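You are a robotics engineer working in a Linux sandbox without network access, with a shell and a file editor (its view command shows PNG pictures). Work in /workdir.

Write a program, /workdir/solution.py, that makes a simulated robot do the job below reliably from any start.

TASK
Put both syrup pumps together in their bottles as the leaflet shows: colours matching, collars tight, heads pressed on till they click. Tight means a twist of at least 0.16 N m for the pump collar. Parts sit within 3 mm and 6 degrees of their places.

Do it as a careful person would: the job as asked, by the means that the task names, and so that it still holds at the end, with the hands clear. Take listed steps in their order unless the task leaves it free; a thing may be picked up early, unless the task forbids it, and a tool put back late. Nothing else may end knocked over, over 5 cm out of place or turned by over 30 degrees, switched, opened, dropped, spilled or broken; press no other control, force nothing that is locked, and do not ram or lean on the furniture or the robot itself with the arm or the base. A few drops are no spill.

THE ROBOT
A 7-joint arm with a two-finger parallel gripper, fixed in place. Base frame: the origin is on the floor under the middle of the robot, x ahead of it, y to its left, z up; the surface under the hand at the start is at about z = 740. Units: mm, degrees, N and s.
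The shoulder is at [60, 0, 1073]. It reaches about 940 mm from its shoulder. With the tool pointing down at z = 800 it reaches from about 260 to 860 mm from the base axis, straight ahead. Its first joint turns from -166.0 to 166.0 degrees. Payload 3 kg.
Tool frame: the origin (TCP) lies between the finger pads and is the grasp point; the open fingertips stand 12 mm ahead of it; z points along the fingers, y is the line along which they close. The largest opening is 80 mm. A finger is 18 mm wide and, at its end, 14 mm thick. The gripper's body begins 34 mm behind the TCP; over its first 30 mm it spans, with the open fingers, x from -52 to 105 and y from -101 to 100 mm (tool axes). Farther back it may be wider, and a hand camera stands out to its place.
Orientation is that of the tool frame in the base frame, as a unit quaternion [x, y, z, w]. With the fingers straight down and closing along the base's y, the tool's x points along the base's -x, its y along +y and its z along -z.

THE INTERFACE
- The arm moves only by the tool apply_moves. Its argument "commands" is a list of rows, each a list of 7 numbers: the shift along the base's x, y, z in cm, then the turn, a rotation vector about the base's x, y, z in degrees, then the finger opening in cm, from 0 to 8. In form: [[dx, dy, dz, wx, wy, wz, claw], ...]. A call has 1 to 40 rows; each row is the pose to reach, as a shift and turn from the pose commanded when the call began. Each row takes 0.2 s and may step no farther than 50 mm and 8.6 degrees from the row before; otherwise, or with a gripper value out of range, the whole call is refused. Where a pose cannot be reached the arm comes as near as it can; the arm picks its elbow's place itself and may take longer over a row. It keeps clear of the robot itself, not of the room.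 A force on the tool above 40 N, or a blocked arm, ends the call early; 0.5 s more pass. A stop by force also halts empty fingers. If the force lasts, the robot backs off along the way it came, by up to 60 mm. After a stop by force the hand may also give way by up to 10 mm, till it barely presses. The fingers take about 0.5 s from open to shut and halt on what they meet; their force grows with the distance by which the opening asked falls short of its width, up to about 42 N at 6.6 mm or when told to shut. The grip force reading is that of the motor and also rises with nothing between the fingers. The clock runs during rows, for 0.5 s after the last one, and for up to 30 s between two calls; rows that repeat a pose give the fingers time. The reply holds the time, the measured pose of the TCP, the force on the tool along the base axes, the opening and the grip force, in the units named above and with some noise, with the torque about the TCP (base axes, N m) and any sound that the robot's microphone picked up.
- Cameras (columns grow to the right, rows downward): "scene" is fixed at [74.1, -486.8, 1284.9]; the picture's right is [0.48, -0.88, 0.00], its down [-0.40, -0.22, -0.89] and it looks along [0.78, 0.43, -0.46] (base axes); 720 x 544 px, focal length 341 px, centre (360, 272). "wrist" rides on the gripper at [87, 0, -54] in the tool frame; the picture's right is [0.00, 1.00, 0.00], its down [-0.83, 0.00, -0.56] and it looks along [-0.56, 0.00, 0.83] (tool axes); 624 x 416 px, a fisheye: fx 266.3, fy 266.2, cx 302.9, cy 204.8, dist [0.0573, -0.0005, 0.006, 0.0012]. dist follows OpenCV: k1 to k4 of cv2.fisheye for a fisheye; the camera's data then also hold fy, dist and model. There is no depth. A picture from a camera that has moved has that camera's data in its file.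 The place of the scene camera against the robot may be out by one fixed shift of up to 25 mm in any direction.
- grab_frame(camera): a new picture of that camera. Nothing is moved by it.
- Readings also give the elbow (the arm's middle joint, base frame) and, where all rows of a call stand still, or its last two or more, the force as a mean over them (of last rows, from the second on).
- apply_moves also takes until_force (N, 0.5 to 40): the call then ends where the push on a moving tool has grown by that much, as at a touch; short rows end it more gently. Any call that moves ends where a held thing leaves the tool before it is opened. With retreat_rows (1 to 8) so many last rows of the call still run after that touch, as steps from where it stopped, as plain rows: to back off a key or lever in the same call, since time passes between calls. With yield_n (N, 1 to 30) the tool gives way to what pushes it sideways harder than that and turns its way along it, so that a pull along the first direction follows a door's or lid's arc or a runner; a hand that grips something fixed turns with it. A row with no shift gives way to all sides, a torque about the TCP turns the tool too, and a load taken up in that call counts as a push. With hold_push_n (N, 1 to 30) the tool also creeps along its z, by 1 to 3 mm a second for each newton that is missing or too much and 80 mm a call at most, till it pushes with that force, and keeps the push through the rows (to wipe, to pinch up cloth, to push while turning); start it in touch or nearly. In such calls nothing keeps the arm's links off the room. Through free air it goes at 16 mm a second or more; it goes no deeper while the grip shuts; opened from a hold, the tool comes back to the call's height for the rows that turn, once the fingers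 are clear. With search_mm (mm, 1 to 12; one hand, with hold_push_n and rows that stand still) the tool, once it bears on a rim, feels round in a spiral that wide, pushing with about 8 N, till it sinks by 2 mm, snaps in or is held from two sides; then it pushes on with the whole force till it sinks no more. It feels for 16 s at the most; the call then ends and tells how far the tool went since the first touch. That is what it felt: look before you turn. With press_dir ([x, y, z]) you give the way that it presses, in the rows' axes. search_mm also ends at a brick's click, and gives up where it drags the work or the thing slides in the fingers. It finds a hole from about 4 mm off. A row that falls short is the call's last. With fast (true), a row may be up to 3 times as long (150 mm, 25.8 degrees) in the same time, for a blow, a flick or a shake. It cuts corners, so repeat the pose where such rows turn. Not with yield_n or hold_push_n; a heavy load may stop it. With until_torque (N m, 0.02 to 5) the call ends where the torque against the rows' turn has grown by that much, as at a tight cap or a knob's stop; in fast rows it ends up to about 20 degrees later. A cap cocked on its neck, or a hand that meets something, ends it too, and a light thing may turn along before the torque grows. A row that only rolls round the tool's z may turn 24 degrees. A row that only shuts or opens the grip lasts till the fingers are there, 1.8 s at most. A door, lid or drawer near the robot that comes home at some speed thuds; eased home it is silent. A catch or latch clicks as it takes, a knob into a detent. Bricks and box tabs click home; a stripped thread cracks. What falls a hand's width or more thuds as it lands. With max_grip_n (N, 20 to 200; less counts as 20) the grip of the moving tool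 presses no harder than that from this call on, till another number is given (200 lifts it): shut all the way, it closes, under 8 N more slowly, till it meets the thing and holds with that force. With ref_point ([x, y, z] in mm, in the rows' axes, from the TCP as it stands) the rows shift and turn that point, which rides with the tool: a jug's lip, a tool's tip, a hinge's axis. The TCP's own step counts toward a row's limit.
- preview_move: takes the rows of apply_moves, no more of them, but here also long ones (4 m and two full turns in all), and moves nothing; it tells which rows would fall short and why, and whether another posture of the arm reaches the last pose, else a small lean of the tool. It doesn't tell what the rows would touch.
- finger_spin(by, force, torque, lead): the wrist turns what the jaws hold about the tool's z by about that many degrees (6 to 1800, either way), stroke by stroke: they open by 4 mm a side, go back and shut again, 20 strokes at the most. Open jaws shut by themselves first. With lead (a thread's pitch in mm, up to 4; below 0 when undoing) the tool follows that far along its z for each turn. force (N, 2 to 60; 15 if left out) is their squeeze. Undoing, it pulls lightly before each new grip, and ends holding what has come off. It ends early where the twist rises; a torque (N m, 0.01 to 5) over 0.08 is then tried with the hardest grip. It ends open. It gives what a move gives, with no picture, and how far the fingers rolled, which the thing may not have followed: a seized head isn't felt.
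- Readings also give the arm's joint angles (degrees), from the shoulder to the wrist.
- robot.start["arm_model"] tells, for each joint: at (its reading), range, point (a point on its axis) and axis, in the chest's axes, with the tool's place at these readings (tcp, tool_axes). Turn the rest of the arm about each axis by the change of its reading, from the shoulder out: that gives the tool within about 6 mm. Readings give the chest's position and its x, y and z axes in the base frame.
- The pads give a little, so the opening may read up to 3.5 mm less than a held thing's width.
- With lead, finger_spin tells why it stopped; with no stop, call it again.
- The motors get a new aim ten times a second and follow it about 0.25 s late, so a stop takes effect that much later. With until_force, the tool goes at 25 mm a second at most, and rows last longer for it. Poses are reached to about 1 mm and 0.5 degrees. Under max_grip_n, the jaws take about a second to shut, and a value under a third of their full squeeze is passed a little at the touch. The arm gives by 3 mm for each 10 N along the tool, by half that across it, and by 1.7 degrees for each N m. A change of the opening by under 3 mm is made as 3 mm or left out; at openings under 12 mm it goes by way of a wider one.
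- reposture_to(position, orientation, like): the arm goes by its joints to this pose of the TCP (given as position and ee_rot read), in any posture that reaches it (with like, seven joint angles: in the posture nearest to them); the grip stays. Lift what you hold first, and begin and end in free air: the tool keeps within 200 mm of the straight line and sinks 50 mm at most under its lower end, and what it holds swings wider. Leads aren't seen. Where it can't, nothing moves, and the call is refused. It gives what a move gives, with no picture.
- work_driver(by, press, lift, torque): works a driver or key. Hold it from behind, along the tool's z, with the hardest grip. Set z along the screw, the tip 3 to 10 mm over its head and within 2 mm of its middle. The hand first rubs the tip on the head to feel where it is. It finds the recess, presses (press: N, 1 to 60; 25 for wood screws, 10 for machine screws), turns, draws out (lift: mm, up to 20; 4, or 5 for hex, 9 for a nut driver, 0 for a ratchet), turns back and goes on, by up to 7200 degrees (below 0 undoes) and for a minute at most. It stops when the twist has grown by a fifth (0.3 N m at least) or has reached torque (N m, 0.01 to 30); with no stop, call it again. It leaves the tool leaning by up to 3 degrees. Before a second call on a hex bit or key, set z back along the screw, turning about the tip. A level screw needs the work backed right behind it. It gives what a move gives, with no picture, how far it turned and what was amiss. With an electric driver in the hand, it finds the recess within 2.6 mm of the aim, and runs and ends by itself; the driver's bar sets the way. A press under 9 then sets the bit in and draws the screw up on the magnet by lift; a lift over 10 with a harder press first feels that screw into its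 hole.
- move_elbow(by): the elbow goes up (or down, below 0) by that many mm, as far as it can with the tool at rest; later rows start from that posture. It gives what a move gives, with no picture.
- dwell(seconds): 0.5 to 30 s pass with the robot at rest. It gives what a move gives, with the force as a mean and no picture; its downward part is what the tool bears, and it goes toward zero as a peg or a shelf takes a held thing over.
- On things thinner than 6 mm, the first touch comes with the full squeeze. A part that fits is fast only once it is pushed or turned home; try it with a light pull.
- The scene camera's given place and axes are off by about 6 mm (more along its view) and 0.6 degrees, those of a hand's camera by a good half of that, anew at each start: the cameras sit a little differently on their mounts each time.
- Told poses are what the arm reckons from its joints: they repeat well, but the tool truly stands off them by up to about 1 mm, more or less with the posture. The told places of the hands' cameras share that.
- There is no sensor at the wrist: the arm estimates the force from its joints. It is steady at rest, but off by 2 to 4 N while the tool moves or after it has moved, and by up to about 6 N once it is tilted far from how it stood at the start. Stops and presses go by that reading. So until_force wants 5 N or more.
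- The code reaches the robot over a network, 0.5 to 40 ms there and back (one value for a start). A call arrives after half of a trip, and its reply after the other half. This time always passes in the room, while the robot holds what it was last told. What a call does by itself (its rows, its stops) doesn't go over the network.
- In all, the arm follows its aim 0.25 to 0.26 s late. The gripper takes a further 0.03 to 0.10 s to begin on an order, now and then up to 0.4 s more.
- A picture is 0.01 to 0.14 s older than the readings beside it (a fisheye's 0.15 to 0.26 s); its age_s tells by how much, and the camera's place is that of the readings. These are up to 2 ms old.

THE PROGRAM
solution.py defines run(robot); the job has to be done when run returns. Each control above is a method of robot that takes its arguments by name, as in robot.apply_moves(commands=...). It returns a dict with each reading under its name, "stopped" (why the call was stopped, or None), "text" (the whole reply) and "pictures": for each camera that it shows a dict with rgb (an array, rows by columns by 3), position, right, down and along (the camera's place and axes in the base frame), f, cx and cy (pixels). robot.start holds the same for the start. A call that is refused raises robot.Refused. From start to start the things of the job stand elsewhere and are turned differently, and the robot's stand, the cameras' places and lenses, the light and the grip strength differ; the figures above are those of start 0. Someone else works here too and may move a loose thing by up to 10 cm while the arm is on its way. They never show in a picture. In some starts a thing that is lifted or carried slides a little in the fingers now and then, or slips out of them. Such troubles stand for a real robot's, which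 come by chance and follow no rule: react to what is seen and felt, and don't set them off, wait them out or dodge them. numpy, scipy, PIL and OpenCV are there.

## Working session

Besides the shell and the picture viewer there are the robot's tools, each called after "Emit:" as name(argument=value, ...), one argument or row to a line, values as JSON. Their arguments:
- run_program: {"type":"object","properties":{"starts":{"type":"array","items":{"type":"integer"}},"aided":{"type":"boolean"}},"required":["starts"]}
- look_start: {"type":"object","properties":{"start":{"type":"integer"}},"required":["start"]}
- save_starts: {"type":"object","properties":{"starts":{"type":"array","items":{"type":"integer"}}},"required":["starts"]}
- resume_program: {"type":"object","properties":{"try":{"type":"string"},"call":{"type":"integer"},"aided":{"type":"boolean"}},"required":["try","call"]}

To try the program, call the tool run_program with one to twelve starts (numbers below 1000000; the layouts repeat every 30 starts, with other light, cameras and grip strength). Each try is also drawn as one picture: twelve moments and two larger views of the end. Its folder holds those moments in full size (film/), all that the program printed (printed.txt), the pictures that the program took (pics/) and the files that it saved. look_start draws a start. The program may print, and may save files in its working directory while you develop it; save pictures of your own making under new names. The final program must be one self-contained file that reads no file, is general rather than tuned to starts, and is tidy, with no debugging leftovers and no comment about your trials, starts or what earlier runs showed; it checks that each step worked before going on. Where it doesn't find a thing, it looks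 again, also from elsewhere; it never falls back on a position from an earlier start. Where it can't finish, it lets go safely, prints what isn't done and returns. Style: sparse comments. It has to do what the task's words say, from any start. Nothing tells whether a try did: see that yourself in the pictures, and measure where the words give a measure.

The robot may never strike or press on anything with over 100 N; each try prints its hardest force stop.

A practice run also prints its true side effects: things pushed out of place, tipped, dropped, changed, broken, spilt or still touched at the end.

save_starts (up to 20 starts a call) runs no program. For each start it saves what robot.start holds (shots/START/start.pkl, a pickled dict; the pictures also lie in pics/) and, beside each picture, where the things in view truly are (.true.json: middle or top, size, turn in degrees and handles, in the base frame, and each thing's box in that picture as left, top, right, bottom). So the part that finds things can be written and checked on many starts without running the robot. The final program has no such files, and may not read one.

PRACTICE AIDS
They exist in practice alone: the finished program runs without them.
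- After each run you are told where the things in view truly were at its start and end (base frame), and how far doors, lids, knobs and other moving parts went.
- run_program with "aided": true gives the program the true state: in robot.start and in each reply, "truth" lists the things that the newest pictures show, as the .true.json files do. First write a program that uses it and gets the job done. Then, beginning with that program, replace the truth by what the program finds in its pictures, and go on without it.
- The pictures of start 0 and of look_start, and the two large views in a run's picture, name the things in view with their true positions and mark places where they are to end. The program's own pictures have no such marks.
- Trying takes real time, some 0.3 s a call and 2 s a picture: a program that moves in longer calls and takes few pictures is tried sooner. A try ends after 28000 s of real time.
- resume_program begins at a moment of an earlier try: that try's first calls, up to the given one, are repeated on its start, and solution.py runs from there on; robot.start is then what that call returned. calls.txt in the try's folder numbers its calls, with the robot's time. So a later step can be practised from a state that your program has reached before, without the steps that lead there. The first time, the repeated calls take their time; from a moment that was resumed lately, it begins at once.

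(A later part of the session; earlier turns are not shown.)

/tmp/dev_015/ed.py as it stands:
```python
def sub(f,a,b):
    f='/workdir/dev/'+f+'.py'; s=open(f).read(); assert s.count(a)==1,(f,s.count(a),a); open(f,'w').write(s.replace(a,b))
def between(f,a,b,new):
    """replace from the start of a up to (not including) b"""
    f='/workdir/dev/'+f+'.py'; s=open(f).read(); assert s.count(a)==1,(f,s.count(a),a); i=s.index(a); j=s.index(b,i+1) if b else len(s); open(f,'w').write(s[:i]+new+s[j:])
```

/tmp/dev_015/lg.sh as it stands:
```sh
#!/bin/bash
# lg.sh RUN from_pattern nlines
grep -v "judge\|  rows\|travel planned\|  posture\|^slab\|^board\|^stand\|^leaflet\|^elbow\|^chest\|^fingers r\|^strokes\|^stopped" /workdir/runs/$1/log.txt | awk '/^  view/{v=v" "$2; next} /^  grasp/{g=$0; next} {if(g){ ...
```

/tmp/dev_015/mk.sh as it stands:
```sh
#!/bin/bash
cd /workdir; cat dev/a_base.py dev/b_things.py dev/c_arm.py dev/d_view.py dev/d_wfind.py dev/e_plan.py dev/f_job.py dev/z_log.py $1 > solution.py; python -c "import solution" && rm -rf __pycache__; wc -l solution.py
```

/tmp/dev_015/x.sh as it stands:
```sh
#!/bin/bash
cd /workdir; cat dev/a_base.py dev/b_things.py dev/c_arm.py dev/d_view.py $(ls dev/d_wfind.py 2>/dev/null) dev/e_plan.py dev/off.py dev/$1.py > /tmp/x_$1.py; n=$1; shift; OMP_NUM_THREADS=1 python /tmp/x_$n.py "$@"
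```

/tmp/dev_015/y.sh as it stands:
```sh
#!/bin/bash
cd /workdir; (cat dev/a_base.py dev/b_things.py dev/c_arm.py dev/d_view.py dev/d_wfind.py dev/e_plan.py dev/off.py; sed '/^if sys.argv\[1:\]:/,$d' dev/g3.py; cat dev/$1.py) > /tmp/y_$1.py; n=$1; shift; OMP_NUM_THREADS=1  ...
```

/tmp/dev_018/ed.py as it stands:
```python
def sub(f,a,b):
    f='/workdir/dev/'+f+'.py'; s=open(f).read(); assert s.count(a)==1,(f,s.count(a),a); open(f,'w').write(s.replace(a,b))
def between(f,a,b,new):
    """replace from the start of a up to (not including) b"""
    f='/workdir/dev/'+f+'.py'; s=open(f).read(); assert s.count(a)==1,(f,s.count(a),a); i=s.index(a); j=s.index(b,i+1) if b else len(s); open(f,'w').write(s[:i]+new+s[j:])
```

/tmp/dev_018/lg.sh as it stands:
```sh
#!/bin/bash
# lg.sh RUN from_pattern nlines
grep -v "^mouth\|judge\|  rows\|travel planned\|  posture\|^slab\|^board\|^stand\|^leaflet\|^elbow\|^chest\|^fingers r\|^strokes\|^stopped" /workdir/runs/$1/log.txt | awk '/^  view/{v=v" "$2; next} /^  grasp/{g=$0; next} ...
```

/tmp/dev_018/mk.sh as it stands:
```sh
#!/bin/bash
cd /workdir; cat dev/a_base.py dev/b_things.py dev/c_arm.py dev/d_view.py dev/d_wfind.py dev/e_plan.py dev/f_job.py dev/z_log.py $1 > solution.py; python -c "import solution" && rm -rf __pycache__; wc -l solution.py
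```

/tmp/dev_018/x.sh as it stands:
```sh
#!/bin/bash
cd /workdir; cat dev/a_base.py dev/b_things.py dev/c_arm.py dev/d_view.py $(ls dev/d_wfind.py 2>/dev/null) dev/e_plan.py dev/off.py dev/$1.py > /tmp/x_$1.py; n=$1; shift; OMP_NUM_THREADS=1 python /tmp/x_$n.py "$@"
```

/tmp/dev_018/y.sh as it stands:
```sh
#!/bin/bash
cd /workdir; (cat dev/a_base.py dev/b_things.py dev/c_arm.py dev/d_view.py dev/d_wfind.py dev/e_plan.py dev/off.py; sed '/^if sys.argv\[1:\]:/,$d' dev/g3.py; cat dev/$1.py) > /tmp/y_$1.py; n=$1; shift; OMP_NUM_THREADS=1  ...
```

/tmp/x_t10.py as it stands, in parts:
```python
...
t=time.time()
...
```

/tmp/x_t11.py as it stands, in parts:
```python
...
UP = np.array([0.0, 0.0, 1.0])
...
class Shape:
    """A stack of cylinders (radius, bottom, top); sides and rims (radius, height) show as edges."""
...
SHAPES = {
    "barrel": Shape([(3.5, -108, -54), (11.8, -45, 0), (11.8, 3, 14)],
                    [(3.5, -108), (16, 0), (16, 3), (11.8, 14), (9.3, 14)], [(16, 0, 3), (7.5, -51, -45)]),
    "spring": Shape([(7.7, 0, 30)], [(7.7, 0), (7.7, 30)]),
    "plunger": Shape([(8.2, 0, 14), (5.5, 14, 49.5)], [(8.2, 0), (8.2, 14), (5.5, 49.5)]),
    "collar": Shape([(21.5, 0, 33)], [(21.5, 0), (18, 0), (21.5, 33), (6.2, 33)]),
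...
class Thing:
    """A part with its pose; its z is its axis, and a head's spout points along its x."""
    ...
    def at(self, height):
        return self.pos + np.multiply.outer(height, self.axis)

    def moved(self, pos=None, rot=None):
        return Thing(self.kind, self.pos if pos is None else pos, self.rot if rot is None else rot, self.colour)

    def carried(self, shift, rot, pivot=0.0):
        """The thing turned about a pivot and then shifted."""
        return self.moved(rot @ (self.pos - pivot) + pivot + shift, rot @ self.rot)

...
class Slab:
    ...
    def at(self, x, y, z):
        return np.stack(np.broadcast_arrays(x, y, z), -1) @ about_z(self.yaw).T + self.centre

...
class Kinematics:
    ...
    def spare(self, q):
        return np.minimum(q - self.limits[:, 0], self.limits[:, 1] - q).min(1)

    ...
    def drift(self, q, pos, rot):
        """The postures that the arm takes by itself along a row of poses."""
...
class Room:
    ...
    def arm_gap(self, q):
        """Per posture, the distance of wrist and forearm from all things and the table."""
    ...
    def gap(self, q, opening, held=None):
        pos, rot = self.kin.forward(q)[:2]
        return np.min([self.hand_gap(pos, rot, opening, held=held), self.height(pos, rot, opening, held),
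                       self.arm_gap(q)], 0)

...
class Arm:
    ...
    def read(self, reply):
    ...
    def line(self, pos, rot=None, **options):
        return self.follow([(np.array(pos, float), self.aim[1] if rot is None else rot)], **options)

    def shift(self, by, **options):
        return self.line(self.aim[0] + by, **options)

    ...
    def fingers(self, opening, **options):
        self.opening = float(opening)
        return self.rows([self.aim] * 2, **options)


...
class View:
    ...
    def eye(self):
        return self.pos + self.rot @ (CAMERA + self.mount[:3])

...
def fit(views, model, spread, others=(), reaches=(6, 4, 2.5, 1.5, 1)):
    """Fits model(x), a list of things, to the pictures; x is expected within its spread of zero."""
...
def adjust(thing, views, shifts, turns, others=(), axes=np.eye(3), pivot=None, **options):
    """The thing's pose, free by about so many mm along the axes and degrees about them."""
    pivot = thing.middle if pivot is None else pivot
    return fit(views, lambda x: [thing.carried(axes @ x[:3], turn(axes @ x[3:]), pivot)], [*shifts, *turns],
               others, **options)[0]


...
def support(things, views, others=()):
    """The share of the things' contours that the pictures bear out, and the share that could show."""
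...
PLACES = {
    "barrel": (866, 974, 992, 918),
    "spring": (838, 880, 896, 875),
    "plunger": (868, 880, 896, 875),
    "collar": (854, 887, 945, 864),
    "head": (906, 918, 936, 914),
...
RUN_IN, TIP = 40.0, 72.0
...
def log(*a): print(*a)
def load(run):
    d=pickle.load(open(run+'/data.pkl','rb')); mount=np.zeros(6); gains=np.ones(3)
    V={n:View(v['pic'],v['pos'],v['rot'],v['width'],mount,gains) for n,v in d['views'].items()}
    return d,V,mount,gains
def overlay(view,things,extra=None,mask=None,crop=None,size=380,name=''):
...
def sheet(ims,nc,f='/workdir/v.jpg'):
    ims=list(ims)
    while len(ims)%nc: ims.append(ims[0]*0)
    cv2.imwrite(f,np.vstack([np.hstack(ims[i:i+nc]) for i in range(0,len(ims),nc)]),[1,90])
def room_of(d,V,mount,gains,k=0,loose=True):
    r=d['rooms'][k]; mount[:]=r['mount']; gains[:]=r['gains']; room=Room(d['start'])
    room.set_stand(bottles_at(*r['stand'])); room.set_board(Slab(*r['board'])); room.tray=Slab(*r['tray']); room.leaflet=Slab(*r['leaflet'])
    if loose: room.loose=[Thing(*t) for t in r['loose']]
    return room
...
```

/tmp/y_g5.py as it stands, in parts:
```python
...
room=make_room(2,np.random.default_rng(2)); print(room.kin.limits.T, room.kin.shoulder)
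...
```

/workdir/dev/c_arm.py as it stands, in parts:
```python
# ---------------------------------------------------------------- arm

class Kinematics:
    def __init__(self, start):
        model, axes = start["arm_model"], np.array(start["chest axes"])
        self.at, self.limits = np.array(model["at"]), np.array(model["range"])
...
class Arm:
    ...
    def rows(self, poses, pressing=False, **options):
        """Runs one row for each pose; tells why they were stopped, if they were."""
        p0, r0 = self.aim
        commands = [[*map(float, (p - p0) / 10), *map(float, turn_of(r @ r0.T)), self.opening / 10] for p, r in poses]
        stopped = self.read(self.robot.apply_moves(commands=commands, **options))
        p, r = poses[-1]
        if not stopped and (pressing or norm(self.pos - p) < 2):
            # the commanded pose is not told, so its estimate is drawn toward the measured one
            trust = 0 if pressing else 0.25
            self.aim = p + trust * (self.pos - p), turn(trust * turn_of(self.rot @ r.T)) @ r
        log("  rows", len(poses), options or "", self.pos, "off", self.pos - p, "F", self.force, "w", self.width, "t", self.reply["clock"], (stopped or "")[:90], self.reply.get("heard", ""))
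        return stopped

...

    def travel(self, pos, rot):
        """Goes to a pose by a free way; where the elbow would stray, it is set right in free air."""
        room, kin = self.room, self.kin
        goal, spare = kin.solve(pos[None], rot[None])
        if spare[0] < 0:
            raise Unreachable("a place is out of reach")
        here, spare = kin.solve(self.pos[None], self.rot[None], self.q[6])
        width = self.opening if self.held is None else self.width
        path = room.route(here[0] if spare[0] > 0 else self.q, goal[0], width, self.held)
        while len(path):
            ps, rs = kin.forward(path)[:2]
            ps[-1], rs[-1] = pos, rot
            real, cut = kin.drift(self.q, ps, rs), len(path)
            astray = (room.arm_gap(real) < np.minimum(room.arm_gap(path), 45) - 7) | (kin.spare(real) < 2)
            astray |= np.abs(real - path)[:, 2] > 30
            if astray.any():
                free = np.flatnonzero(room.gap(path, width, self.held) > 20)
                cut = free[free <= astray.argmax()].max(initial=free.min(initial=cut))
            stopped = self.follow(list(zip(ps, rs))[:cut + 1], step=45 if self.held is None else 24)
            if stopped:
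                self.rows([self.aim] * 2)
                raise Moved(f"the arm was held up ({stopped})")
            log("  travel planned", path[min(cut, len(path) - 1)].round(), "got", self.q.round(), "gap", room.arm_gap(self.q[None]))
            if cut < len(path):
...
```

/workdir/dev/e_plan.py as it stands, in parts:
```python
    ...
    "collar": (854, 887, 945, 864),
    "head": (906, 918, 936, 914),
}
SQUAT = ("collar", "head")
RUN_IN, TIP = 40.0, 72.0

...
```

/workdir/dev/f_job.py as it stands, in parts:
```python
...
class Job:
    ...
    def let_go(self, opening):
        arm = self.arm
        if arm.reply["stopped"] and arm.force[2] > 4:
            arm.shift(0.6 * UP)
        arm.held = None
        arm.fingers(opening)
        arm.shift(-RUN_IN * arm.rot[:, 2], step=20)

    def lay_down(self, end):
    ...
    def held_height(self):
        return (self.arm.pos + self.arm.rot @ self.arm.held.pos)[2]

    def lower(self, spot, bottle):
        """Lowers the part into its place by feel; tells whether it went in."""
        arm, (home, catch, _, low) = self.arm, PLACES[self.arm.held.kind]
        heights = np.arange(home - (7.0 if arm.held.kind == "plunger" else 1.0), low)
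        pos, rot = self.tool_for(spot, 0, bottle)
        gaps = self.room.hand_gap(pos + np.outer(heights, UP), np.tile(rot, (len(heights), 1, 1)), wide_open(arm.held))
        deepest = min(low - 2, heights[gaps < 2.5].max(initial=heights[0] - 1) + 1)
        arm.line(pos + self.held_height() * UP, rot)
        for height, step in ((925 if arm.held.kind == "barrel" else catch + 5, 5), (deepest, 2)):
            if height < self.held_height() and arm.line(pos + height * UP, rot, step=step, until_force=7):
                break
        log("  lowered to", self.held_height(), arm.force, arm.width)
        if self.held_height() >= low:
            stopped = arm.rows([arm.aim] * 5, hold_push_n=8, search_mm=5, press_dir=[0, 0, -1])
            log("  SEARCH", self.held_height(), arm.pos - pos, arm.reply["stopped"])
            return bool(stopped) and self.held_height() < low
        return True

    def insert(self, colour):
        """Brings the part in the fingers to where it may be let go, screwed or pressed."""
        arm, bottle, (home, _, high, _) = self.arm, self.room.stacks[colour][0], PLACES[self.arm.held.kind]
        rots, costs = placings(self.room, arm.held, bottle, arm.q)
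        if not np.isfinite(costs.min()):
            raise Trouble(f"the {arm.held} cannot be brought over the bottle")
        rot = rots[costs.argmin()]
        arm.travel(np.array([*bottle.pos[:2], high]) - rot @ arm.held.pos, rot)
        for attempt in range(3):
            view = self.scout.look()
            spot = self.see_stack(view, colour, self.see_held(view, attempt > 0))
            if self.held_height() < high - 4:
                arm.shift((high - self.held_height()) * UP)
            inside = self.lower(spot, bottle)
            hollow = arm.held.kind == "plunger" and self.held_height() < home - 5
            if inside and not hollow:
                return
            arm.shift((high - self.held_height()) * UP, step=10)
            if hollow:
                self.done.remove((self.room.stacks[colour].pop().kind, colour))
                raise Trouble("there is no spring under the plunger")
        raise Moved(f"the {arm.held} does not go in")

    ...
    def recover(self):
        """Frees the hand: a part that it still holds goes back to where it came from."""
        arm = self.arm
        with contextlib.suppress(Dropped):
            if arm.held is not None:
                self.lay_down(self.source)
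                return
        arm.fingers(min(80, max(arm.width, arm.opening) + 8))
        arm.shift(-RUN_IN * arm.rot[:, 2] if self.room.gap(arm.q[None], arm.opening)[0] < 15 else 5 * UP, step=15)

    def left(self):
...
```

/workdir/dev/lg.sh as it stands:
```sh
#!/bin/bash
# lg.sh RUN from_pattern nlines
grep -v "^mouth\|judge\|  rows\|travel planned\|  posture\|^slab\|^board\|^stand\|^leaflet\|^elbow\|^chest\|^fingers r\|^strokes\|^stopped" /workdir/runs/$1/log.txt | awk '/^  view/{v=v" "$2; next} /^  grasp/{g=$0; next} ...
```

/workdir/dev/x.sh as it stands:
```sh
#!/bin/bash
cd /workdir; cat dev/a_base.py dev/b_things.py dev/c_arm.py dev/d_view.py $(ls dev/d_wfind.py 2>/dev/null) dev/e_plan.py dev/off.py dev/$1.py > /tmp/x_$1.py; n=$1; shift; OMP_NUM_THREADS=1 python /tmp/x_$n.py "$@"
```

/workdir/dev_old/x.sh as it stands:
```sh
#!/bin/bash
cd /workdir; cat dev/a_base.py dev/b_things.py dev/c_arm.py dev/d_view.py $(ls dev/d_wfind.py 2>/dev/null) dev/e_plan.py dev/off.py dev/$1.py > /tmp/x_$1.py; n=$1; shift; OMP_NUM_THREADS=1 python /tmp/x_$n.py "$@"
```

```bash
cd /workdir; grep -n "^## \|  view\|lowered" runs/019_start22/log.txt | tail -32 | cut -c1-80 | tr '\n' ';'; echo; grep -n "^## \|  view\|lowered" runs/019_start20/log.txt | tail -32 | cut -c1-80| tr '\n' ';'; cat dev/d_view.py
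```

```text
335:  view 46 real 882;338:  view 47 real 886;341:  view 48 real 891;344:## collar green 429.7 call 178;348:  view 49 real 897;357:  view 50 real 913;363:  lowered to 859.3 [ 0.4  2.5 -0.5] 41.3;371:  view 51 real 933;374:  view 52 real 937;377:  view 53 real 941;383:  view 54 real 946;390:  view 55 real 952;401:## collar green 545.9 call 213;404:  view 56 real 1080;407:  view 57 real 1084;410:  view 58 real 1088;413:## head red 555.1 call 219;417:  view 59 real 1094;426:  view 60 real 1111;432:  lowered to 914.7 [0.2 0.2 0.9] 32.4;436:  view 61 real 1178;443:  lowered to 917.7 [-0.3  2.   1.7] 32.4;457:  view 62 real 1259;460:  view 63 real 1265;463:  view 64 real 1269;466:## head green 628.5 call 251;473:  view 65 real 1281;482:  view 66 real 1296;488:  lowered to 910.9 [ 0.3  1.2 -1.5] 32.4;499:  view 67 real 1334;502:  view 68 real 1339;506:  view 69 real 1344;
301:  view 42 real 699;304:  view 43 real 704;307:## collar red 319.2 call 156;312:  view 44 real 710;321:  view 45 real 728;327:  lowered to 859.9 [0.7 1.6 2.1] 41.1;337:  view 46 real 864;340:  view 47 real 868;343:  view 48 real 873;346:## collar green 414.3 call 179;350:  view 49 real 878;361:  view 50 real 895;367:  lowered to 859.5 [0.5 0.7 2.1] 42.3;374:  view 51 real 1010;377:  view 52 real 1015;380:  view 53 real 1020;383:## head red 510.3 call 201;387:  view 54 real 1027;396:  view 55 real 1045;402:  lowered to 914.8 [-2.2  1.4  4.2] 32.1;406:  view 56 real 1105;414:  lowered to 910.8 [-1.6 -0.3  1.7] 32.1;425:  view 57 real 1147;428:  view 58 real 1152;431:  view 59 real 1156;434:## head green 575.6 call 232;438:  view 60 real 1163;447:  view 61 real 1178;453:  lowered to 910.6 [-1.3  0.6  2. ] 32.1;463:  view 62 real 1215;466:  view 63 real 1220;469:  view 64 real 1225;# ----------------------------------------------------------------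 pictures

def disc(size):
    return cv2.getStructuringElement(cv2.MORPH_ELLIPSE, (size, size))


def ramp(x, low, high):
    return np.clip((x - low) / (high - low), 0, 1)


def cue_of(thing):
    """The map in which a thing stands out."""
    return thing.colour or {"spring": "wire"}.get(thing.kind, "pale")


class View:
    """A picture of the hand camera. All views share the mount's error and the white balance."""

    def __init__(self, picture, pos, rot, width, mount, gains):
        self.lens, self.rgb, self.mount, self.gains = picture, picture["rgb"], mount, gains
        self.axes = np.array([picture["right"], picture["down"], picture["along"]]).T
        self.pos, self.rot, self.width, self.maps = pos, rot, width, {}

    @property
    def eye(self):
        return self.pos + self.rot @ (CAMERA + self.mount[:3])

    def bend(self, angle):
        k, t = self.lens["dist"], angle * angle
        return angle * (1 + t * (k[0] + t * (k[1] + t * (k[2] + t * k[3]))))

    def project(self, points):
        x, y, z = np.moveaxis((points - self.eye) @ (self.axes @ turn(self.mount[3:])), -1, 0)
        r = np.hypot(x, y) + 1e-9
        scale = self.bend(np.minimum(np.arctan2(r, z), 1.6)) / r
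        return np.stack([self.lens["f"] * scale * x + self.lens["cx"],
                         self.lens["fy"] * scale * y + self.lens["cy"]], -1)

    def rays(self):
        """The sight line of every second pixel."""
        v, u = np.mgrid[0.5:self.rgb.shape[0]:2, 0.5:self.rgb.shape[1]:2]
        x, y = (u - self.lens["cx"]) / self.lens["f"], (v - self.lens["cy"]) / self.lens["fy"]
        r, table = np.hypot(x, y) + 1e-9, np.linspace(0, 1.5, 60)
        angle = np.interp(r, self.bend(table), table)
        rays = np.stack([np.sin(angle) * x / r, np.sin(angle) * y / r, np.cos(angle)], -1)
        return rays @ (self.axes @ turn(self.mount[3:])).T

    def clear(self, things=(), sheet=None):
        """The pixels that show neither the hand, nor one of the things, nor the sheet with that outline."""
        rays, eye = self.rays(), self.eye
        free = rays @ self.axes[:, 2] > 0.52
        centres, halves = hand_boxes(self.width, camera=False)
        start, inverse = (eye - self.pos) @ self.rot, (1 / (rays @ self.rot + 1e-9)).astype(np.float32)
        for low, high in zip(centres - halves - start, centres + halves - start):
            a, b = inverse * low.astype(np.float32), inverse * high.astype(np.float32)
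            free &= np.maximum(np.minimum(a, b).max(-1), 0) >= np.maximum(a, b).min(-1)
        for thing in things:
            sight = thing.middle - eye
            near = rays @ sight > np.sqrt(max(sight @ sight - 85 ** 2, 0))
            free[near] &= ~thing.blocks(eye, eye + 100 * rays[near], 1.5 + norm(sight) / 150, 99)
        free = np.kron(free, np.ones((2, 2), np.uint8))
        if sheet is not None:
            cv2.fillPoly(free, [self.project(sheet).astype(np.int32)], 0)
        return cv2.erode(free, disc(5), borderValue=0) > 0

    def map(self, name):
        if name not in self.maps:
            self.maps[name] = self.make_map(name).astype(np.float32)
        return self.maps[name]

    def make_map(self, name):
        if name == "open":
            return self.clear()
        if name == "light":
            return np.log(self.rgb.mean(2) + 25)
        rgb = cv2.GaussianBlur(self.rgb.astype(np.float32), (0, 0), 0.7)
        if name == "lab":
            return cv2.cvtColor(rgb / 255, cv2.COLOR_RGB2Lab)
        r, g, b = np.moveaxis(rgb * self.gains, -1, 0)
        if name == "wire":
            light = cv2.GaussianBlur(self.map("light"), (0, 0), 0.7)
            fine = cv2.morphologyEx(light, cv2.MORPH_CLOSE, disc(9)) - cv2.morphologyEx(light, cv2.MORPH_OPEN, disc(9))
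            fine = cv2.morphologyEx(cv2.morphologyEx(fine, cv2.MORPH_CLOSE, disc(3)), cv2.MORPH_OPEN, disc(7))
            tint = cv2.GaussianBlur(np.ptp([r, g, b], axis=0) / (r + g + b + 20), (0, 0), 1)
            return 0.6 * ramp(fine, 0.04, 0.15) + 0.6 * ramp(-tint, -0.17, -0.05)
        if name == "pale":
            return np.log(np.minimum(np.minimum(r, g), b) + 20) / 0.3
        red = ramp((r - g) / (r + g + 14), 0.22, 0.42)
        return {"red": red,
                "green": ramp((g - np.maximum(r, b)) / (g + np.maximum(r, b) + 14), 0.08, 0.24),
                "blue": ramp((b - r) / (b + r + 14), 0.12, 0.28),
                "wood": ramp((r - b) / (r + b + 14), 0.05, 0.18) * (1 - red)}[name]

    def masked(self, name, things=(), sheet=None):
        """A map with blanks where the hand or the things are."""
        return np.where(self.clear(things, sheet), self.map(name), np.nan).astype(np.float32)


def pick(image, pixels):
    u, v = np.moveaxis(np.rint(pixels).astype(int), -1, 0)
    return image[np.clip(v, 0, image.shape[0] - 1), np.clip(u, 0, image.shape[1] - 1)]


def leaflet_edges(slab, spare=0, foot=0):
    """Points round the leaflet's face above its foot, and the outward direction at each."""
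    up = np.array([foot - spare, foot - spare, 258 + spare, 258 + spare, foot - spare])
    corners = slab.at(93 - 0.585 * up, (210 + spare) * np.array([-1, 1, 1, -1, -1]), 745 + up)
    points = np.vstack([np.linspace(a, b, 17)[:-1] for a, b in zip(corners, corners[1:])])
    return points, np.repeat(unit(np.roll(np.diff(corners, axis=0), 1, 0)), 16, 0)


class Match:
    """The edges in a picture that lie nearest to a thing's contour."""

    def __init__(self, view, thing, others, reach):
        eye = view.eye
        step = max(1.5, norm(thing.middle - eye) / 110)
        local, normals, shown, outline = (a[0] for a in thing.shape.contour(((eye - thing.pos) @ thing.rot)[None], step))
        wiry, by_colour = thing.kind == "spring", reach > 4 and thing.colour
        points, keep = local @ thing.rot.T + thing.pos, outline if wiry or by_colour else shown
        self.full = keep.sum()
        keep = keep & (pick(view.map("open"), view.project(points)) > 0)
        for other in others:
            if norm(np.cross(unit(thing.middle - eye), other.middle - eye)) < 150:
                keep &= ~other.blocks(eye, points + 3 * unit(eye - points), 0.8)
        self.view, self.local, self.outline, points = view, local[keep], outline[keep], points[keep]
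        self.count = len(points)
        if not self.count:
            return
        pixels = view.project(points)
        across = view.project(points + normals[keep] @ thing.rot.T) - pixels
        self.normals, window = unit(across), max(1.6, reach * np.median(norm(across)))
        s = np.arange(-int(2 * window) - 8, int(2 * window) + 9) / 2
        u, v = np.moveaxis(pixels[:, None] + s[:, None] * self.normals[:, None], -1, 0).astype(np.float32)
        profile = cv2.remap(view.map(thing.colour if by_colour else "lab"), u, v, cv2.INTER_CUBIC)
        if wiry:
            # coils have edges all over, so the outline is where the background begins
            ground = profile[:, s > window + 1]
            profile = ramp(norm((profile - ground.mean(1, keepdims=True)) * [0.6, 1, 1]), 2, 12)
            profile = np.maximum.accumulate(profile[:, ::-1], 1)[:, ::-1]
            slope = -40 * ndimage.gaussian_filter1d(profile, 2, 1, order=1)
        elif by_colour:
            slope = -88 * ndimage.gaussian_filter1d(profile, 4, 1, order=1)
        else:
            slope = 2 * norm(ndimage.gaussian_filter1d(profile, 0.9, 1, order=1))
        peak = (slope[:, 1:-1] >= slope[:, :-2]) & (slope[:, 1:-1] > slope[:, 2:]) & (np.abs(s[1:-1]) <= window)
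        worth = peak * np.sqrt(np.maximum(slope[:, 1:-1], 0)) * np.exp(-0.7 * (s[1:-1] / window) ** 2)
        k, rows = worth.argmax(1) + 1, np.arange(len(points))
        before, top, after = (slope[rows, k + d] for d in (-1, 0, 1))
        self.offset = s[k] + np.clip(0.25 * (before - after) / np.minimum(before - 2 * top + after, -1e-6), -0.25, 0.25)
        self.weight = ramp(top, 1.0, 5.0) * (worth.max(1) > 0)
        self.targets = pixels + self.offset[:, None] * self.normals
        self.scatter = max(0.5, window / 4, 0.9 * wiry)

    def miss(self, thing):
        pixels = self.view.project(self.local @ thing.rot.T + thing.pos)
        return ((pixels - self.targets) * self.normals).sum(1)


def fit(views, model, spread, others=(), reaches=(6, 4, 2.5, 1.5, 1)):
    """Fits model(x), a list of things, to the pictures; x is expected within its spread of zero."""
    spread, x = np.array(spread, float), np.zeros(len(spread))
    for reach in reaches:
        things = model(x)
        matches = [(i, Match(view, thing, [t for t in (*things, *others) if t is not thing], reach))
                   for i, thing in enumerate(things) for view in views]
        matches = [(i, m) for i, m in matches if m.count]
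        if not matches:
            break

        def miss(x):
            moved = model(x)
            return np.concatenate([m.miss(moved[i]) for i, m in matches])

        now = miss(x)
        weight, outline, scatter = (np.concatenate([getattr(m, name) * np.ones(m.count) for _, m in matches])
                                    for name in ("weight", "outline", "scatter"))
        # the last unknown is how far a bright outline bleeds
        jac = np.column_stack([(miss(x + 0.01 * step) - now) / 0.01 for step in np.diag(spread)] + [0.6 * outline])
        start, change = np.append(x / np.maximum(spread, 1e-9), 0), np.zeros(len(x) + 1)
        for _ in range(6):
            w = weight / (1 + ((now + jac @ change) / scatter) ** 2) / (5 * scatter ** 2)
            change = -np.linalg.solve(jac.T * w @ jac + np.eye(len(change)), jac.T * w @ now + start)
        x = x + spread * change[:-1]
    return model(x)


def adjust(thing, views, shifts, turns, others=(), axes=np.eye(3), pivot=None, **options):
    """The thing's pose, free by about so many mm along the axes and degrees about them."""
    pivot = thing.middle if pivot is None else pivot
    return fit(views, lambda x: [thing.carried(axes @ x[:3], turn(axes @ x[3:]), pivot)], [*shifts, *turns],
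               others, **options)[0]


def likeliest(guesses, views, shifts, turns, others=(), **options):
    """The support and the pose of the guess that adjusts best; the first clear one is taken."""
    best = (-1, None)
    for guess in guesses:
        thing = adjust(guess, views, shifts, turns, others, **options)
        best = max(best, (support([thing], views, others)[0], thing), key=lambda f: f[0])
        if best[0] > 0.8:
            break
    return best


def support(things, views, others=()):
    """The share of the things' contours that the pictures bear out, and the share that could show."""
    matches = [Match(view, thing, [t for t in (*things, *others) if t is not thing], 2.5)
               for thing in things for view in views]
    good = sum((m.weight * (np.abs(m.offset) < 2 * m.scatter - 0.3)).sum() for m in matches if m.count)
    count = sum(m.count for m in matches)
    return good / (count + 5), count / (sum(m.full for m in matches) + 1e-9)
```

```bash
cd /workdir; cat > dev/t12.py <<'EOF'
import re,glob
SHAPES['stem']=Shape([(5.5,21,49.5)],[(5.5,49.5)])
ims=[]
for run in sorted(glob.glob('runs/019_start*')):
    L=open(run+'/log.txt').read().split('\n')
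    if not any('## head' in l for l in L): continue
    d,V,mount,gains=load(run); room=room_of(d,V,mount,gains,loose=False,k=len(d['rooms'])-1)
    colour=None
    for i,l in enumerate(L):
        if l.startswith('##'): colour=l.split()[2] if l.split()[1]=='head' else None
        if colour and l.startswith('  in hand'):
            n=int(L[i-1].split()[1]); v=V[n]; held=Thing(*d['views'][n]['held'])
            b=room.stacks[colour][0]; st=[b]+[Thing(k,[*b.pos[:2],PLACES[k][0]],b.rot,colour if k=='plunger' else None) for k in('barrel','plunger','collar')]
            shown=[st[0],st[1],st[3]]
            seen=fit([v],lambda x:[t.carried([*x,0],np.eye(3)) for t in shown],(3,3),[held,st[2]],(6,4,2.5,1.5,1))
            sh=seen[0].pos-b.pos; p=st[2].moved(st[2].pos+sh)
            stem=adjust(p,[v],(.5,.5,.3),(4,4,0),seen+[held],pivot=p.at(14),reaches=(5,4,2.5,1.5,1))
            sup=support([stem],[v],seen+[held]); low=[x for x in L[i:i+9] if 'lowered' in x]
            rows=[x for x in L[i:i+9] if 'until_force' in x][-1]
            print(run[-7:],n,colour,stem.at(49.5)-p.at(49.5),'%.2f %.2f'%sup,low[0][:20],rows[rows.index('off'):][:22])
            if run[-2:] in('20','22') : ims.append(overlay(v,[stem],crop=(p.at(45),40),name=run[-2:]+' %d'%n,size=400))
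sheet(ims,4)
EOF
dev/x.sh t12
```

```text
start11 75 red [0. 0. 0.] 0.00 0.00   lowered to 912.9 [ off [ 0.2 -0.3  7.9] F
start11 80 green [-0.6 -0.3 -0. ] 0.80 0.45   lowered to 910.8 [ off [ 0.3 -0.4  5.8] F
start18 58 red [-2.5  1.1 -0.1] 0.00 0.00   lowered to 913.5 [ off [-0.5 -0.3  8.5] F
start18 63 green [-0.6 -1.4 -0. ] 0.88 0.43   lowered to 911.8 [ off [ 0.1 -0.3  6.8] F
start20 55 red [-1. -1. -0.] 0.79 0.50   lowered to 914.8 [ off [ 0.6 -0.4  9.8] F
start20 56 red [-0.6 -1.4 -0.1] 0.81 0.50   lowered to 910.8 [ off [ 1.6 -0.3  5.8] F
start20 61 green [ 0.5 -1.  -0. ] 0.82 0.49   lowered to 910.6 [ off [ 0.6 -0.1  5.6] F
start21 70 red [0. 0. 0.] 0.00 0.00   lowered to 910.7 [ off [ 0.6 -0.1  5.7] F
start21 90 green [-1.2 -0.5 -0. ] 0.90 0.46   lowered to 913.8 [ off [ 0.6 -0.4  8.8] F
start22 60 red [0. 0. 0.] 0.00 0.00   lowered to 914.7 [ off [ 0.4 -0.3  9.7] F
start22 61 red [-2.5  0.2 -0.1] 0.73 0.20   lowered to 917.7 [ off [ 0.8  0.  12.7] F
start22 66 green [0. 0. 0.] 0.00 0.00   lowered to 910.9 [ off [ 0.9 -0.1  5.9] F
start23 83 red [0.1 0.4 0. ] 0.87 0.50   lowered to 913.6 [ off [0.7 0.  8.6] F [ 
start23 88 green [-0.2 -1.2 -0. ] 0.86 0.50   lowered to 911.3 [ off [ 0.8 -0.1  6.3] F
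start25 66 red [0. 0. 0.] 0.00 0.00   lowered to 911.0 [ off [0.5 0.4 6. ] F [ 
start25 71 green [ 0.1 -0.7 -0. ] 0.84 0.50   lowered to 911.7 [ off [0.8 0.3 6.7] F [-
start26 57 red [0. 0. 0.] 0.00 0.00   lowered to 910.8 [ off [0.8 0.2 5.8] F [ 
start26 62 green [-0.5 -0.6  0. ] 0.85 0.47   lowered to 913.8 [ off [0.2 0.2 8.8] F [2
start27 62 red [-0.1 -1.6 -0.1] 0.82 0.20   lowered to 910.9 [ off [ 0.9 -0.2  5.9] F
start27 67 green [-0.7 -0.4  0. ] 0.82 0.45   lowered to 913.3 [ off [0.9 0.1 8.3] F [-
start28 55 red [0. 0. 0.] 0.00 0.00   lowered to 911.3 [ off [ 0.8 -0.3  6.3] F
start28 60 green [-0.4  0.2 -0. ] 0.82 0.44   lowered to 911.3 [ off [1.1 0.1 6.3] F [0
start29 80 red [0. 0. 0.] 0.00 0.00   lowered to 913.2 [ off [ 0.7 -0.1  8.2] F
start29 85 green [0. 0. 0.] 0.00 0.00   lowered to 913.4 [ off [0.3 0.4 8.4] F [-
```

View /workdir/v.jpg

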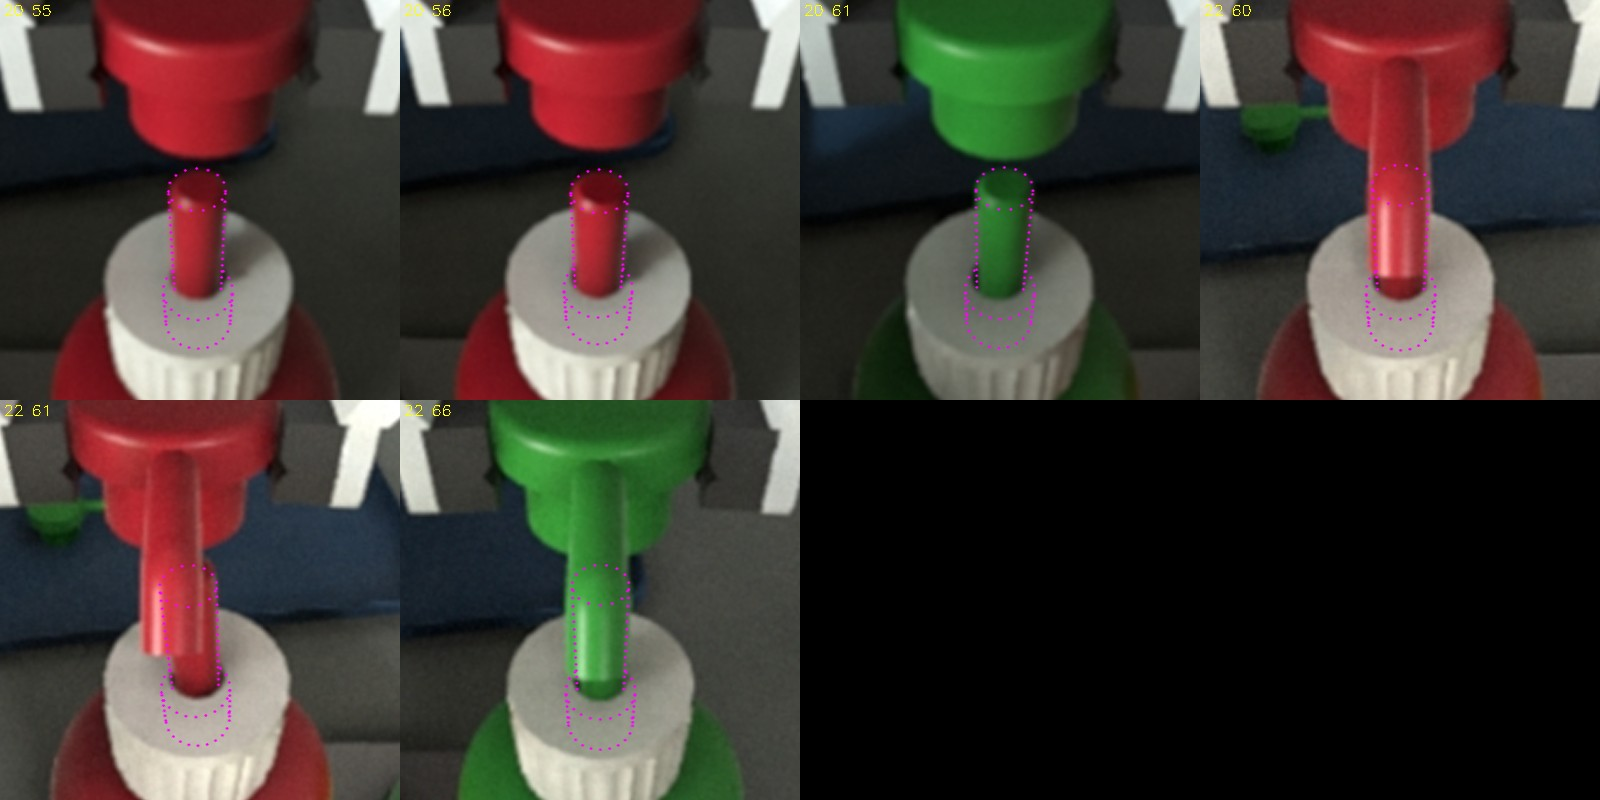

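```bash
cd /workdir; dev/lg.sh 018_start3 '## head red' 60 170 | grep -v "view\|travel" | tail -42; for r in runs/01[689]_start*; do awk '/^## /{k=$2} /lowered/{if(k=="head") printf "%s ", $3}' $r/log.txt; done; echo; for kk in collar plunger spring barrel; do echo $kk; for r in runs/01[689]_start*; do awk -v kk=$kk '/^## /{k=$2} /lowered/{if(k==kk) print $3}' $r/log.txt; done | sort -n | tr '\n' ' '; echo; done
```

```text
## head red 493.6 call 196
 grasp red head cost 1.5 lean 0.0 h 18.0 open 52.0 [538.9 379.2 762.] [0. 0. -10.] [10. 0.1 0.]
 before grasp [1.4 0.6 -0.1] [0. 0.1 -0.3] 0.84 1.00 err [0.3 -0.1 -0.1] tilt 0 yaw 90.0 <v 56>
 held [-0.4 0. 18.] [0. -0. -10.] 32.2
INJECT head -55 [540.2 379.7 842.2]
DROP None [540.2 379.7 842.1] 0.0
TROUBLE the red head slipped out
## head red 510.2 call 205
found red head [513.5 376.9 756.] [0. 0. -10.] 1.86 err [-0.5 -0.1 0.] tilt 180 yaw 90.0 <v 57 58 59 60 61 62>
 MOVE red head [0. 0. -10.] [513.5 376.9 772.] 26.0 26.0 [538.3 382.7 781.]
 before grasp [0.4 0.1 -0.] [-0.1 -0.1 -0.7] 0.80 0.99 err [-0.1 0.2 -0.1] tilt 180 yaw 90.0 <v 63>
 held [-2.2 0. 3.6] [-5.7 -0. 8.2] 23.9
found red head [524.2 380. 759.6] [-3.6 8.8 3.] 1.54 err [-0.8 -1.7 1.8] tilt 73 yaw -114.0 <v 64 65>
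 MOVE red head [-3.6 8.8 3.] [528.5 369.4 761.] 26.0 26.0 [550.1 369. 761.]
 before grasp [-0.3 0.5 -0.] [-0.1 -0.1 -0.5] 0.75 0.94 err [-1.1 -1. 1.7] tilt 73 yaw -114.0 <v 66>
 held [-3.6 -0. 3.7] [-4.3 0. -9.] 23.7
found red head [543. 370.5 756.] [0. 0. 10.] 1.77 err [-0.1 0.1 0.] tilt 0 yaw -60.0 <v 67 68>
 grasp red head cost 1.4 lean 0.0 h 18.0 open 52.0 [543. 370.5 762.] [0. 0. -10.] [8.7 5. 0.]
 before grasp [-0.5 0.1 -0.1] [0. 0. 0.2] 0.87 1.00 err [-0.5 0.1 -0.1] tilt 0 yaw -60.0 <v 69>
 held [0.1 0. 18.6] [0. -0. -10.] 32.2
 in hand [-0.8 -0.1 0.7] [-0. 0.3 -0.6] 0.63 err [-0.3 -0.8 -1.] tilt 0 yaw -7.0 nominal err [0. 0. -0.3] tilt 0 yaw -7.0 <v 70>
 SLID? [-3.4 -0.2 2.3] [-0.5 2.1 -0.4] 0.74 err [-0.6 -3.7 -3.2] tilt 0 yaw -7.0
 stack [0.2 0.8 0.] 0.78 0.41
 lowered to 915.1 [0.2 -0.1 -0.3] 32.2
 SEARCH 913.4 [-1.7 -7.1 913.4] None
 pressed 907.0 [-4.7 0.6 33.2] True
 follow [-0.4 0.4 0.] [-0.4 0.2 0.] 0.74 <v 71 72 73>
 inspect red head [-0.1 2. 28.1] [-1.4 -0.5 -3.8] 0.27 err [-3.9 -7.9 14.5] tilt 36 yaw -7.0
TROUBLE the red head is not on its bottle
## head red 681.9 call 284
mount [28.2 18.1 -13.2 -2.3 1.8 -5.3] (np.float32(0.17534961), np.float64(0.40508877905905083)) <v 74 75 76 77 78 79 80 81 82 83 84 85 86 87>
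mount [28.2 18.1 -13.2 -2.3 1.8 -5.3] (np.float32(0.18440664), np.float64(0.40552911021596383)) <v 88 89 90 91 92 93 94 95 96 97>
911.3 910.4 910.4 912.9 910.9 913.0 912.7 911.1 910.5 913.0 915.6 915.7 911.2 910.3 910.3 912.4 910.3 911.2 912.6 909.9 912.3 910.5 909.7 915.1 910.3 912.2 915.7 910.7 912.9 910.8 913.5 911.8 914.8 910.8 910.6 910.7 913.8 914.7 917.7 910.9 913.6 911.3 911.0 911.7 910.8 913.8 910.9 913.3 911.3 911.3 913.2 913.4 
collar
859.3 859.5 859.5 859.6 859.7 859.7 859.8 859.8 859.8 859.8 859.8 859.9 859.9 859.9 859.9 859.9 859.9 859.9 860.0 860.0 860.0 860.0 860.0 860.0 860.1 860.1 860.1 860.1 860.1 860.1 860.1 860.1 860.1 860.1 860.1 860.2 860.2 860.2 860.2 860.3 860.3 860.3 860.3 860.4 860.4 860.6 860.7 861.6 865.3 865.4 865.9 
plunger
867.0 867.0 867.2 867.3 867.4 867.4 867.4 867.4 867.4 867.4 867.5 867.5 867.5 867.6 867.6 867.6 867.6 867.6 867.6 867.7 867.7 867.7 867.7 867.7 867.8 867.8 867.8 867.8 867.8 867.8 867.9 867.9 867.9 867.9 868.0 868.1 868.1 868.2 868.2 868.2 868.3 868.3 868.4 868.4 868.6 868.7 868.8 868.8 868.8 869.5 870.4 878.1 881.8 
spring
861.3 862.5 863.4 863.8 863.9 864.1 864.2 864.5 864.6 864.8 864.8 864.8 864.9 864.9 864.9 865.0 865.0 865.0 865.0 865.0 865.0 865.1 865.1 865.1 865.1 865.3 865.3 865.4 865.4 865.4 865.5 865.5 865.6 865.6 865.7 865.7 865.7 865.7 865.8 865.8 866.0 866.2 866.3 866.4 866.4 866.4 866.6 866.6 866.9 866.9 867.1 867.1 867.6 867.6 868.0 868.1 
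barrel
865.4 865.7 865.8 865.8 865.9 866.0 866.1 866.1 866.2 866.3 866.6 866.6 866.7 890.1 890.3 890.9 891.4 891.9 892.2 892.5 892.6 892.8 892.8 893.1 893.2 893.3 893.8 894.0 894.6 894.9 894.9 895.2 895.3 895.6 895.6 895.8 895.9 896.0 896.0 896.8 896.8 897.0 897.1 897.2 897.3 898.5 899.8 900.0 900.8 902.0 903.0 903.5 904.6 904.8 906.6 906.8 909.5 910.2 976.2 
```

```bash
cd /workdir/dev; python - <<'EOF'
from ed import *
sub('c_arm','''    def travel(self, pos, rot):
''','''    def withdraw(self):
        """Draws the open hand back along its fingers, or straight up if the arm has no room for that."""
        pos, rot = self.aim
        back = pos - RUN_IN * rot[:, 2]
        q = self.kin.drift(self.q, np.linspace(pos, back, 6), [rot] * 6)
        gaps = self.room.arm_gap(q)
        free = self.kin.spare(q).min() > 2 and q[:, 3].min() > 32 and gaps.min() > min(30, gaps[0] - 3)
        self.line(back if free else pos + RUN_IN * UP, step=20)

    def travel(self, pos, rot):
''')
sub('c_arm','''            astray = (room.arm_gap(real) < np.minimum(room.arm_gap(path), 45) - 7) | (kin.spare(real) < 2)
            astray |= np.abs(real - path)[:, 2] > 30
''','''            gap = room.arm_gap(real)
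            astray = (gap < np.minimum(room.arm_gap(path), 45) - 7) | (kin.spare(real) < 2)
            astray |= np.abs(real - path)[:, 2] > np.where(gap < 90, 15, 30)
''')
sub('c_arm','''"t", self.reply["clock"], (stopped''','''"t", self.reply["clock"], "AG", self.room.arm_gap(self.q[None])[0] if self.room.leaflet else 0, (stopped''')
sub('c_arm','''# ---------------------------------------------------------------- arm
''','''# ---------------------------------------------------------------- arm

RUN_IN = 40.0

''')
sub('e_plan','RUN_IN, TIP = 40.0, 72.0','TIP = 72.0')
sub('e_plan','"head": (906, 918, 936, 914)','"head": (906, 918, 936, 916.5)')
sub('f_job','''        arm.fingers(opening)
        arm.shift(-RUN_IN * arm.rot[:, 2], step=20)
''','''        arm.fingers(opening)
        arm.withdraw()
''')
sub('f_job','''        arm.shift(-RUN_IN * arm.rot[:, 2] if self.room.gap(arm.q[None], arm.opening)[0] < 15 else 5 * UP, step=15)
''','''        if self.room.gap(arm.q[None], arm.opening)[0] < 15:
            arm.withdraw()
''')
between('f_job','''        if self.held_height() >= low:
            stopped''','    def insert(','''        # a head cannot feel for its stem, which gives way
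        if self.held_height() >= low and arm.held.kind != "head":
            arm.rows([arm.aim] * 5, hold_push_n=8, search_mm=5, press_dir=[0, 0, -1])
            log("  SEARCH", self.held_height(), arm.pos - pos, arm.reply["stopped"])
        return self.held_height() < low

''')
EOF
cd ..; dev/mk.sh
(timeout 550 dev/y.sh g7 1 "range(30)" > /tmp/a1.txt 2>&1 &) ; timeout 550 dev/y.sh g7 7 40 > /tmp/a2.txt 2>&1; cat /tmp/a1.txt /tmp/a2.txt
```

```text
1983 solution.py
0  0 b11 MOVEb9 b11(13s) s0 s6 p0 p0 c1 c1 h2 h2
6  6 b12 b17 s0 s0 p8(15s) p0 c2 c2 h1 h2
14 14 b8 MOVEb4 b8(17s) s0 s3 p0 p0 c1 c2 h1 h2
23 23 b10 b14 s0 s0 MOVEp7 p8 p2 c1 c1 h1 h2
24 24 b12 MOVEb12 b8(14s) s0 s6 p0 p0 c1 c2 h2 h2
25 25 b8 b11 s0 s4 MOVEp3 p11 p0 c2 c6 h2 h2
{('barrel', 'ok'): 55, ('barrel', 'move'): 3, ('spring', 'ok'): 58, ('plunger', 'ok'): 56, ('collar', 'ok'): 58, ('head', 'ok'): 58, ('plunger', 'move'): 2}
7 26 b8 MOVEb8 b7 s1 s9 p0 p13
8 29 b16 MOVEb7 b7 s3 s17 p0 p10
9 24 b17 MOVEb5 b6 s0 s11 p0 p0
14 23 b11 b15 s0 s13 p0 MOVEp21 p9
18  4 b10 MOVEb4 b10 s0 s2 p0 p0
19 29 b8 MOVEb6 b7 s0 s0 p0 p0
20 15 b8 MOVEb7 b6 s0 s5 p0 p2
24 17 b21 MOVEb11 b10 s0 s2 p0 p0
26 23 b13 MOVEb8 b8 s0 s13 p0 p3
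27  2 b14 b15 s0 s11 MOVEp13 p9 p6
{('barrel', 'ok'): 72, ('spring', 'ok'): 80, ('plunger', 'ok'): 78, ('barrel', 'move'): 8, ('plunger', 'move'): 2}
```

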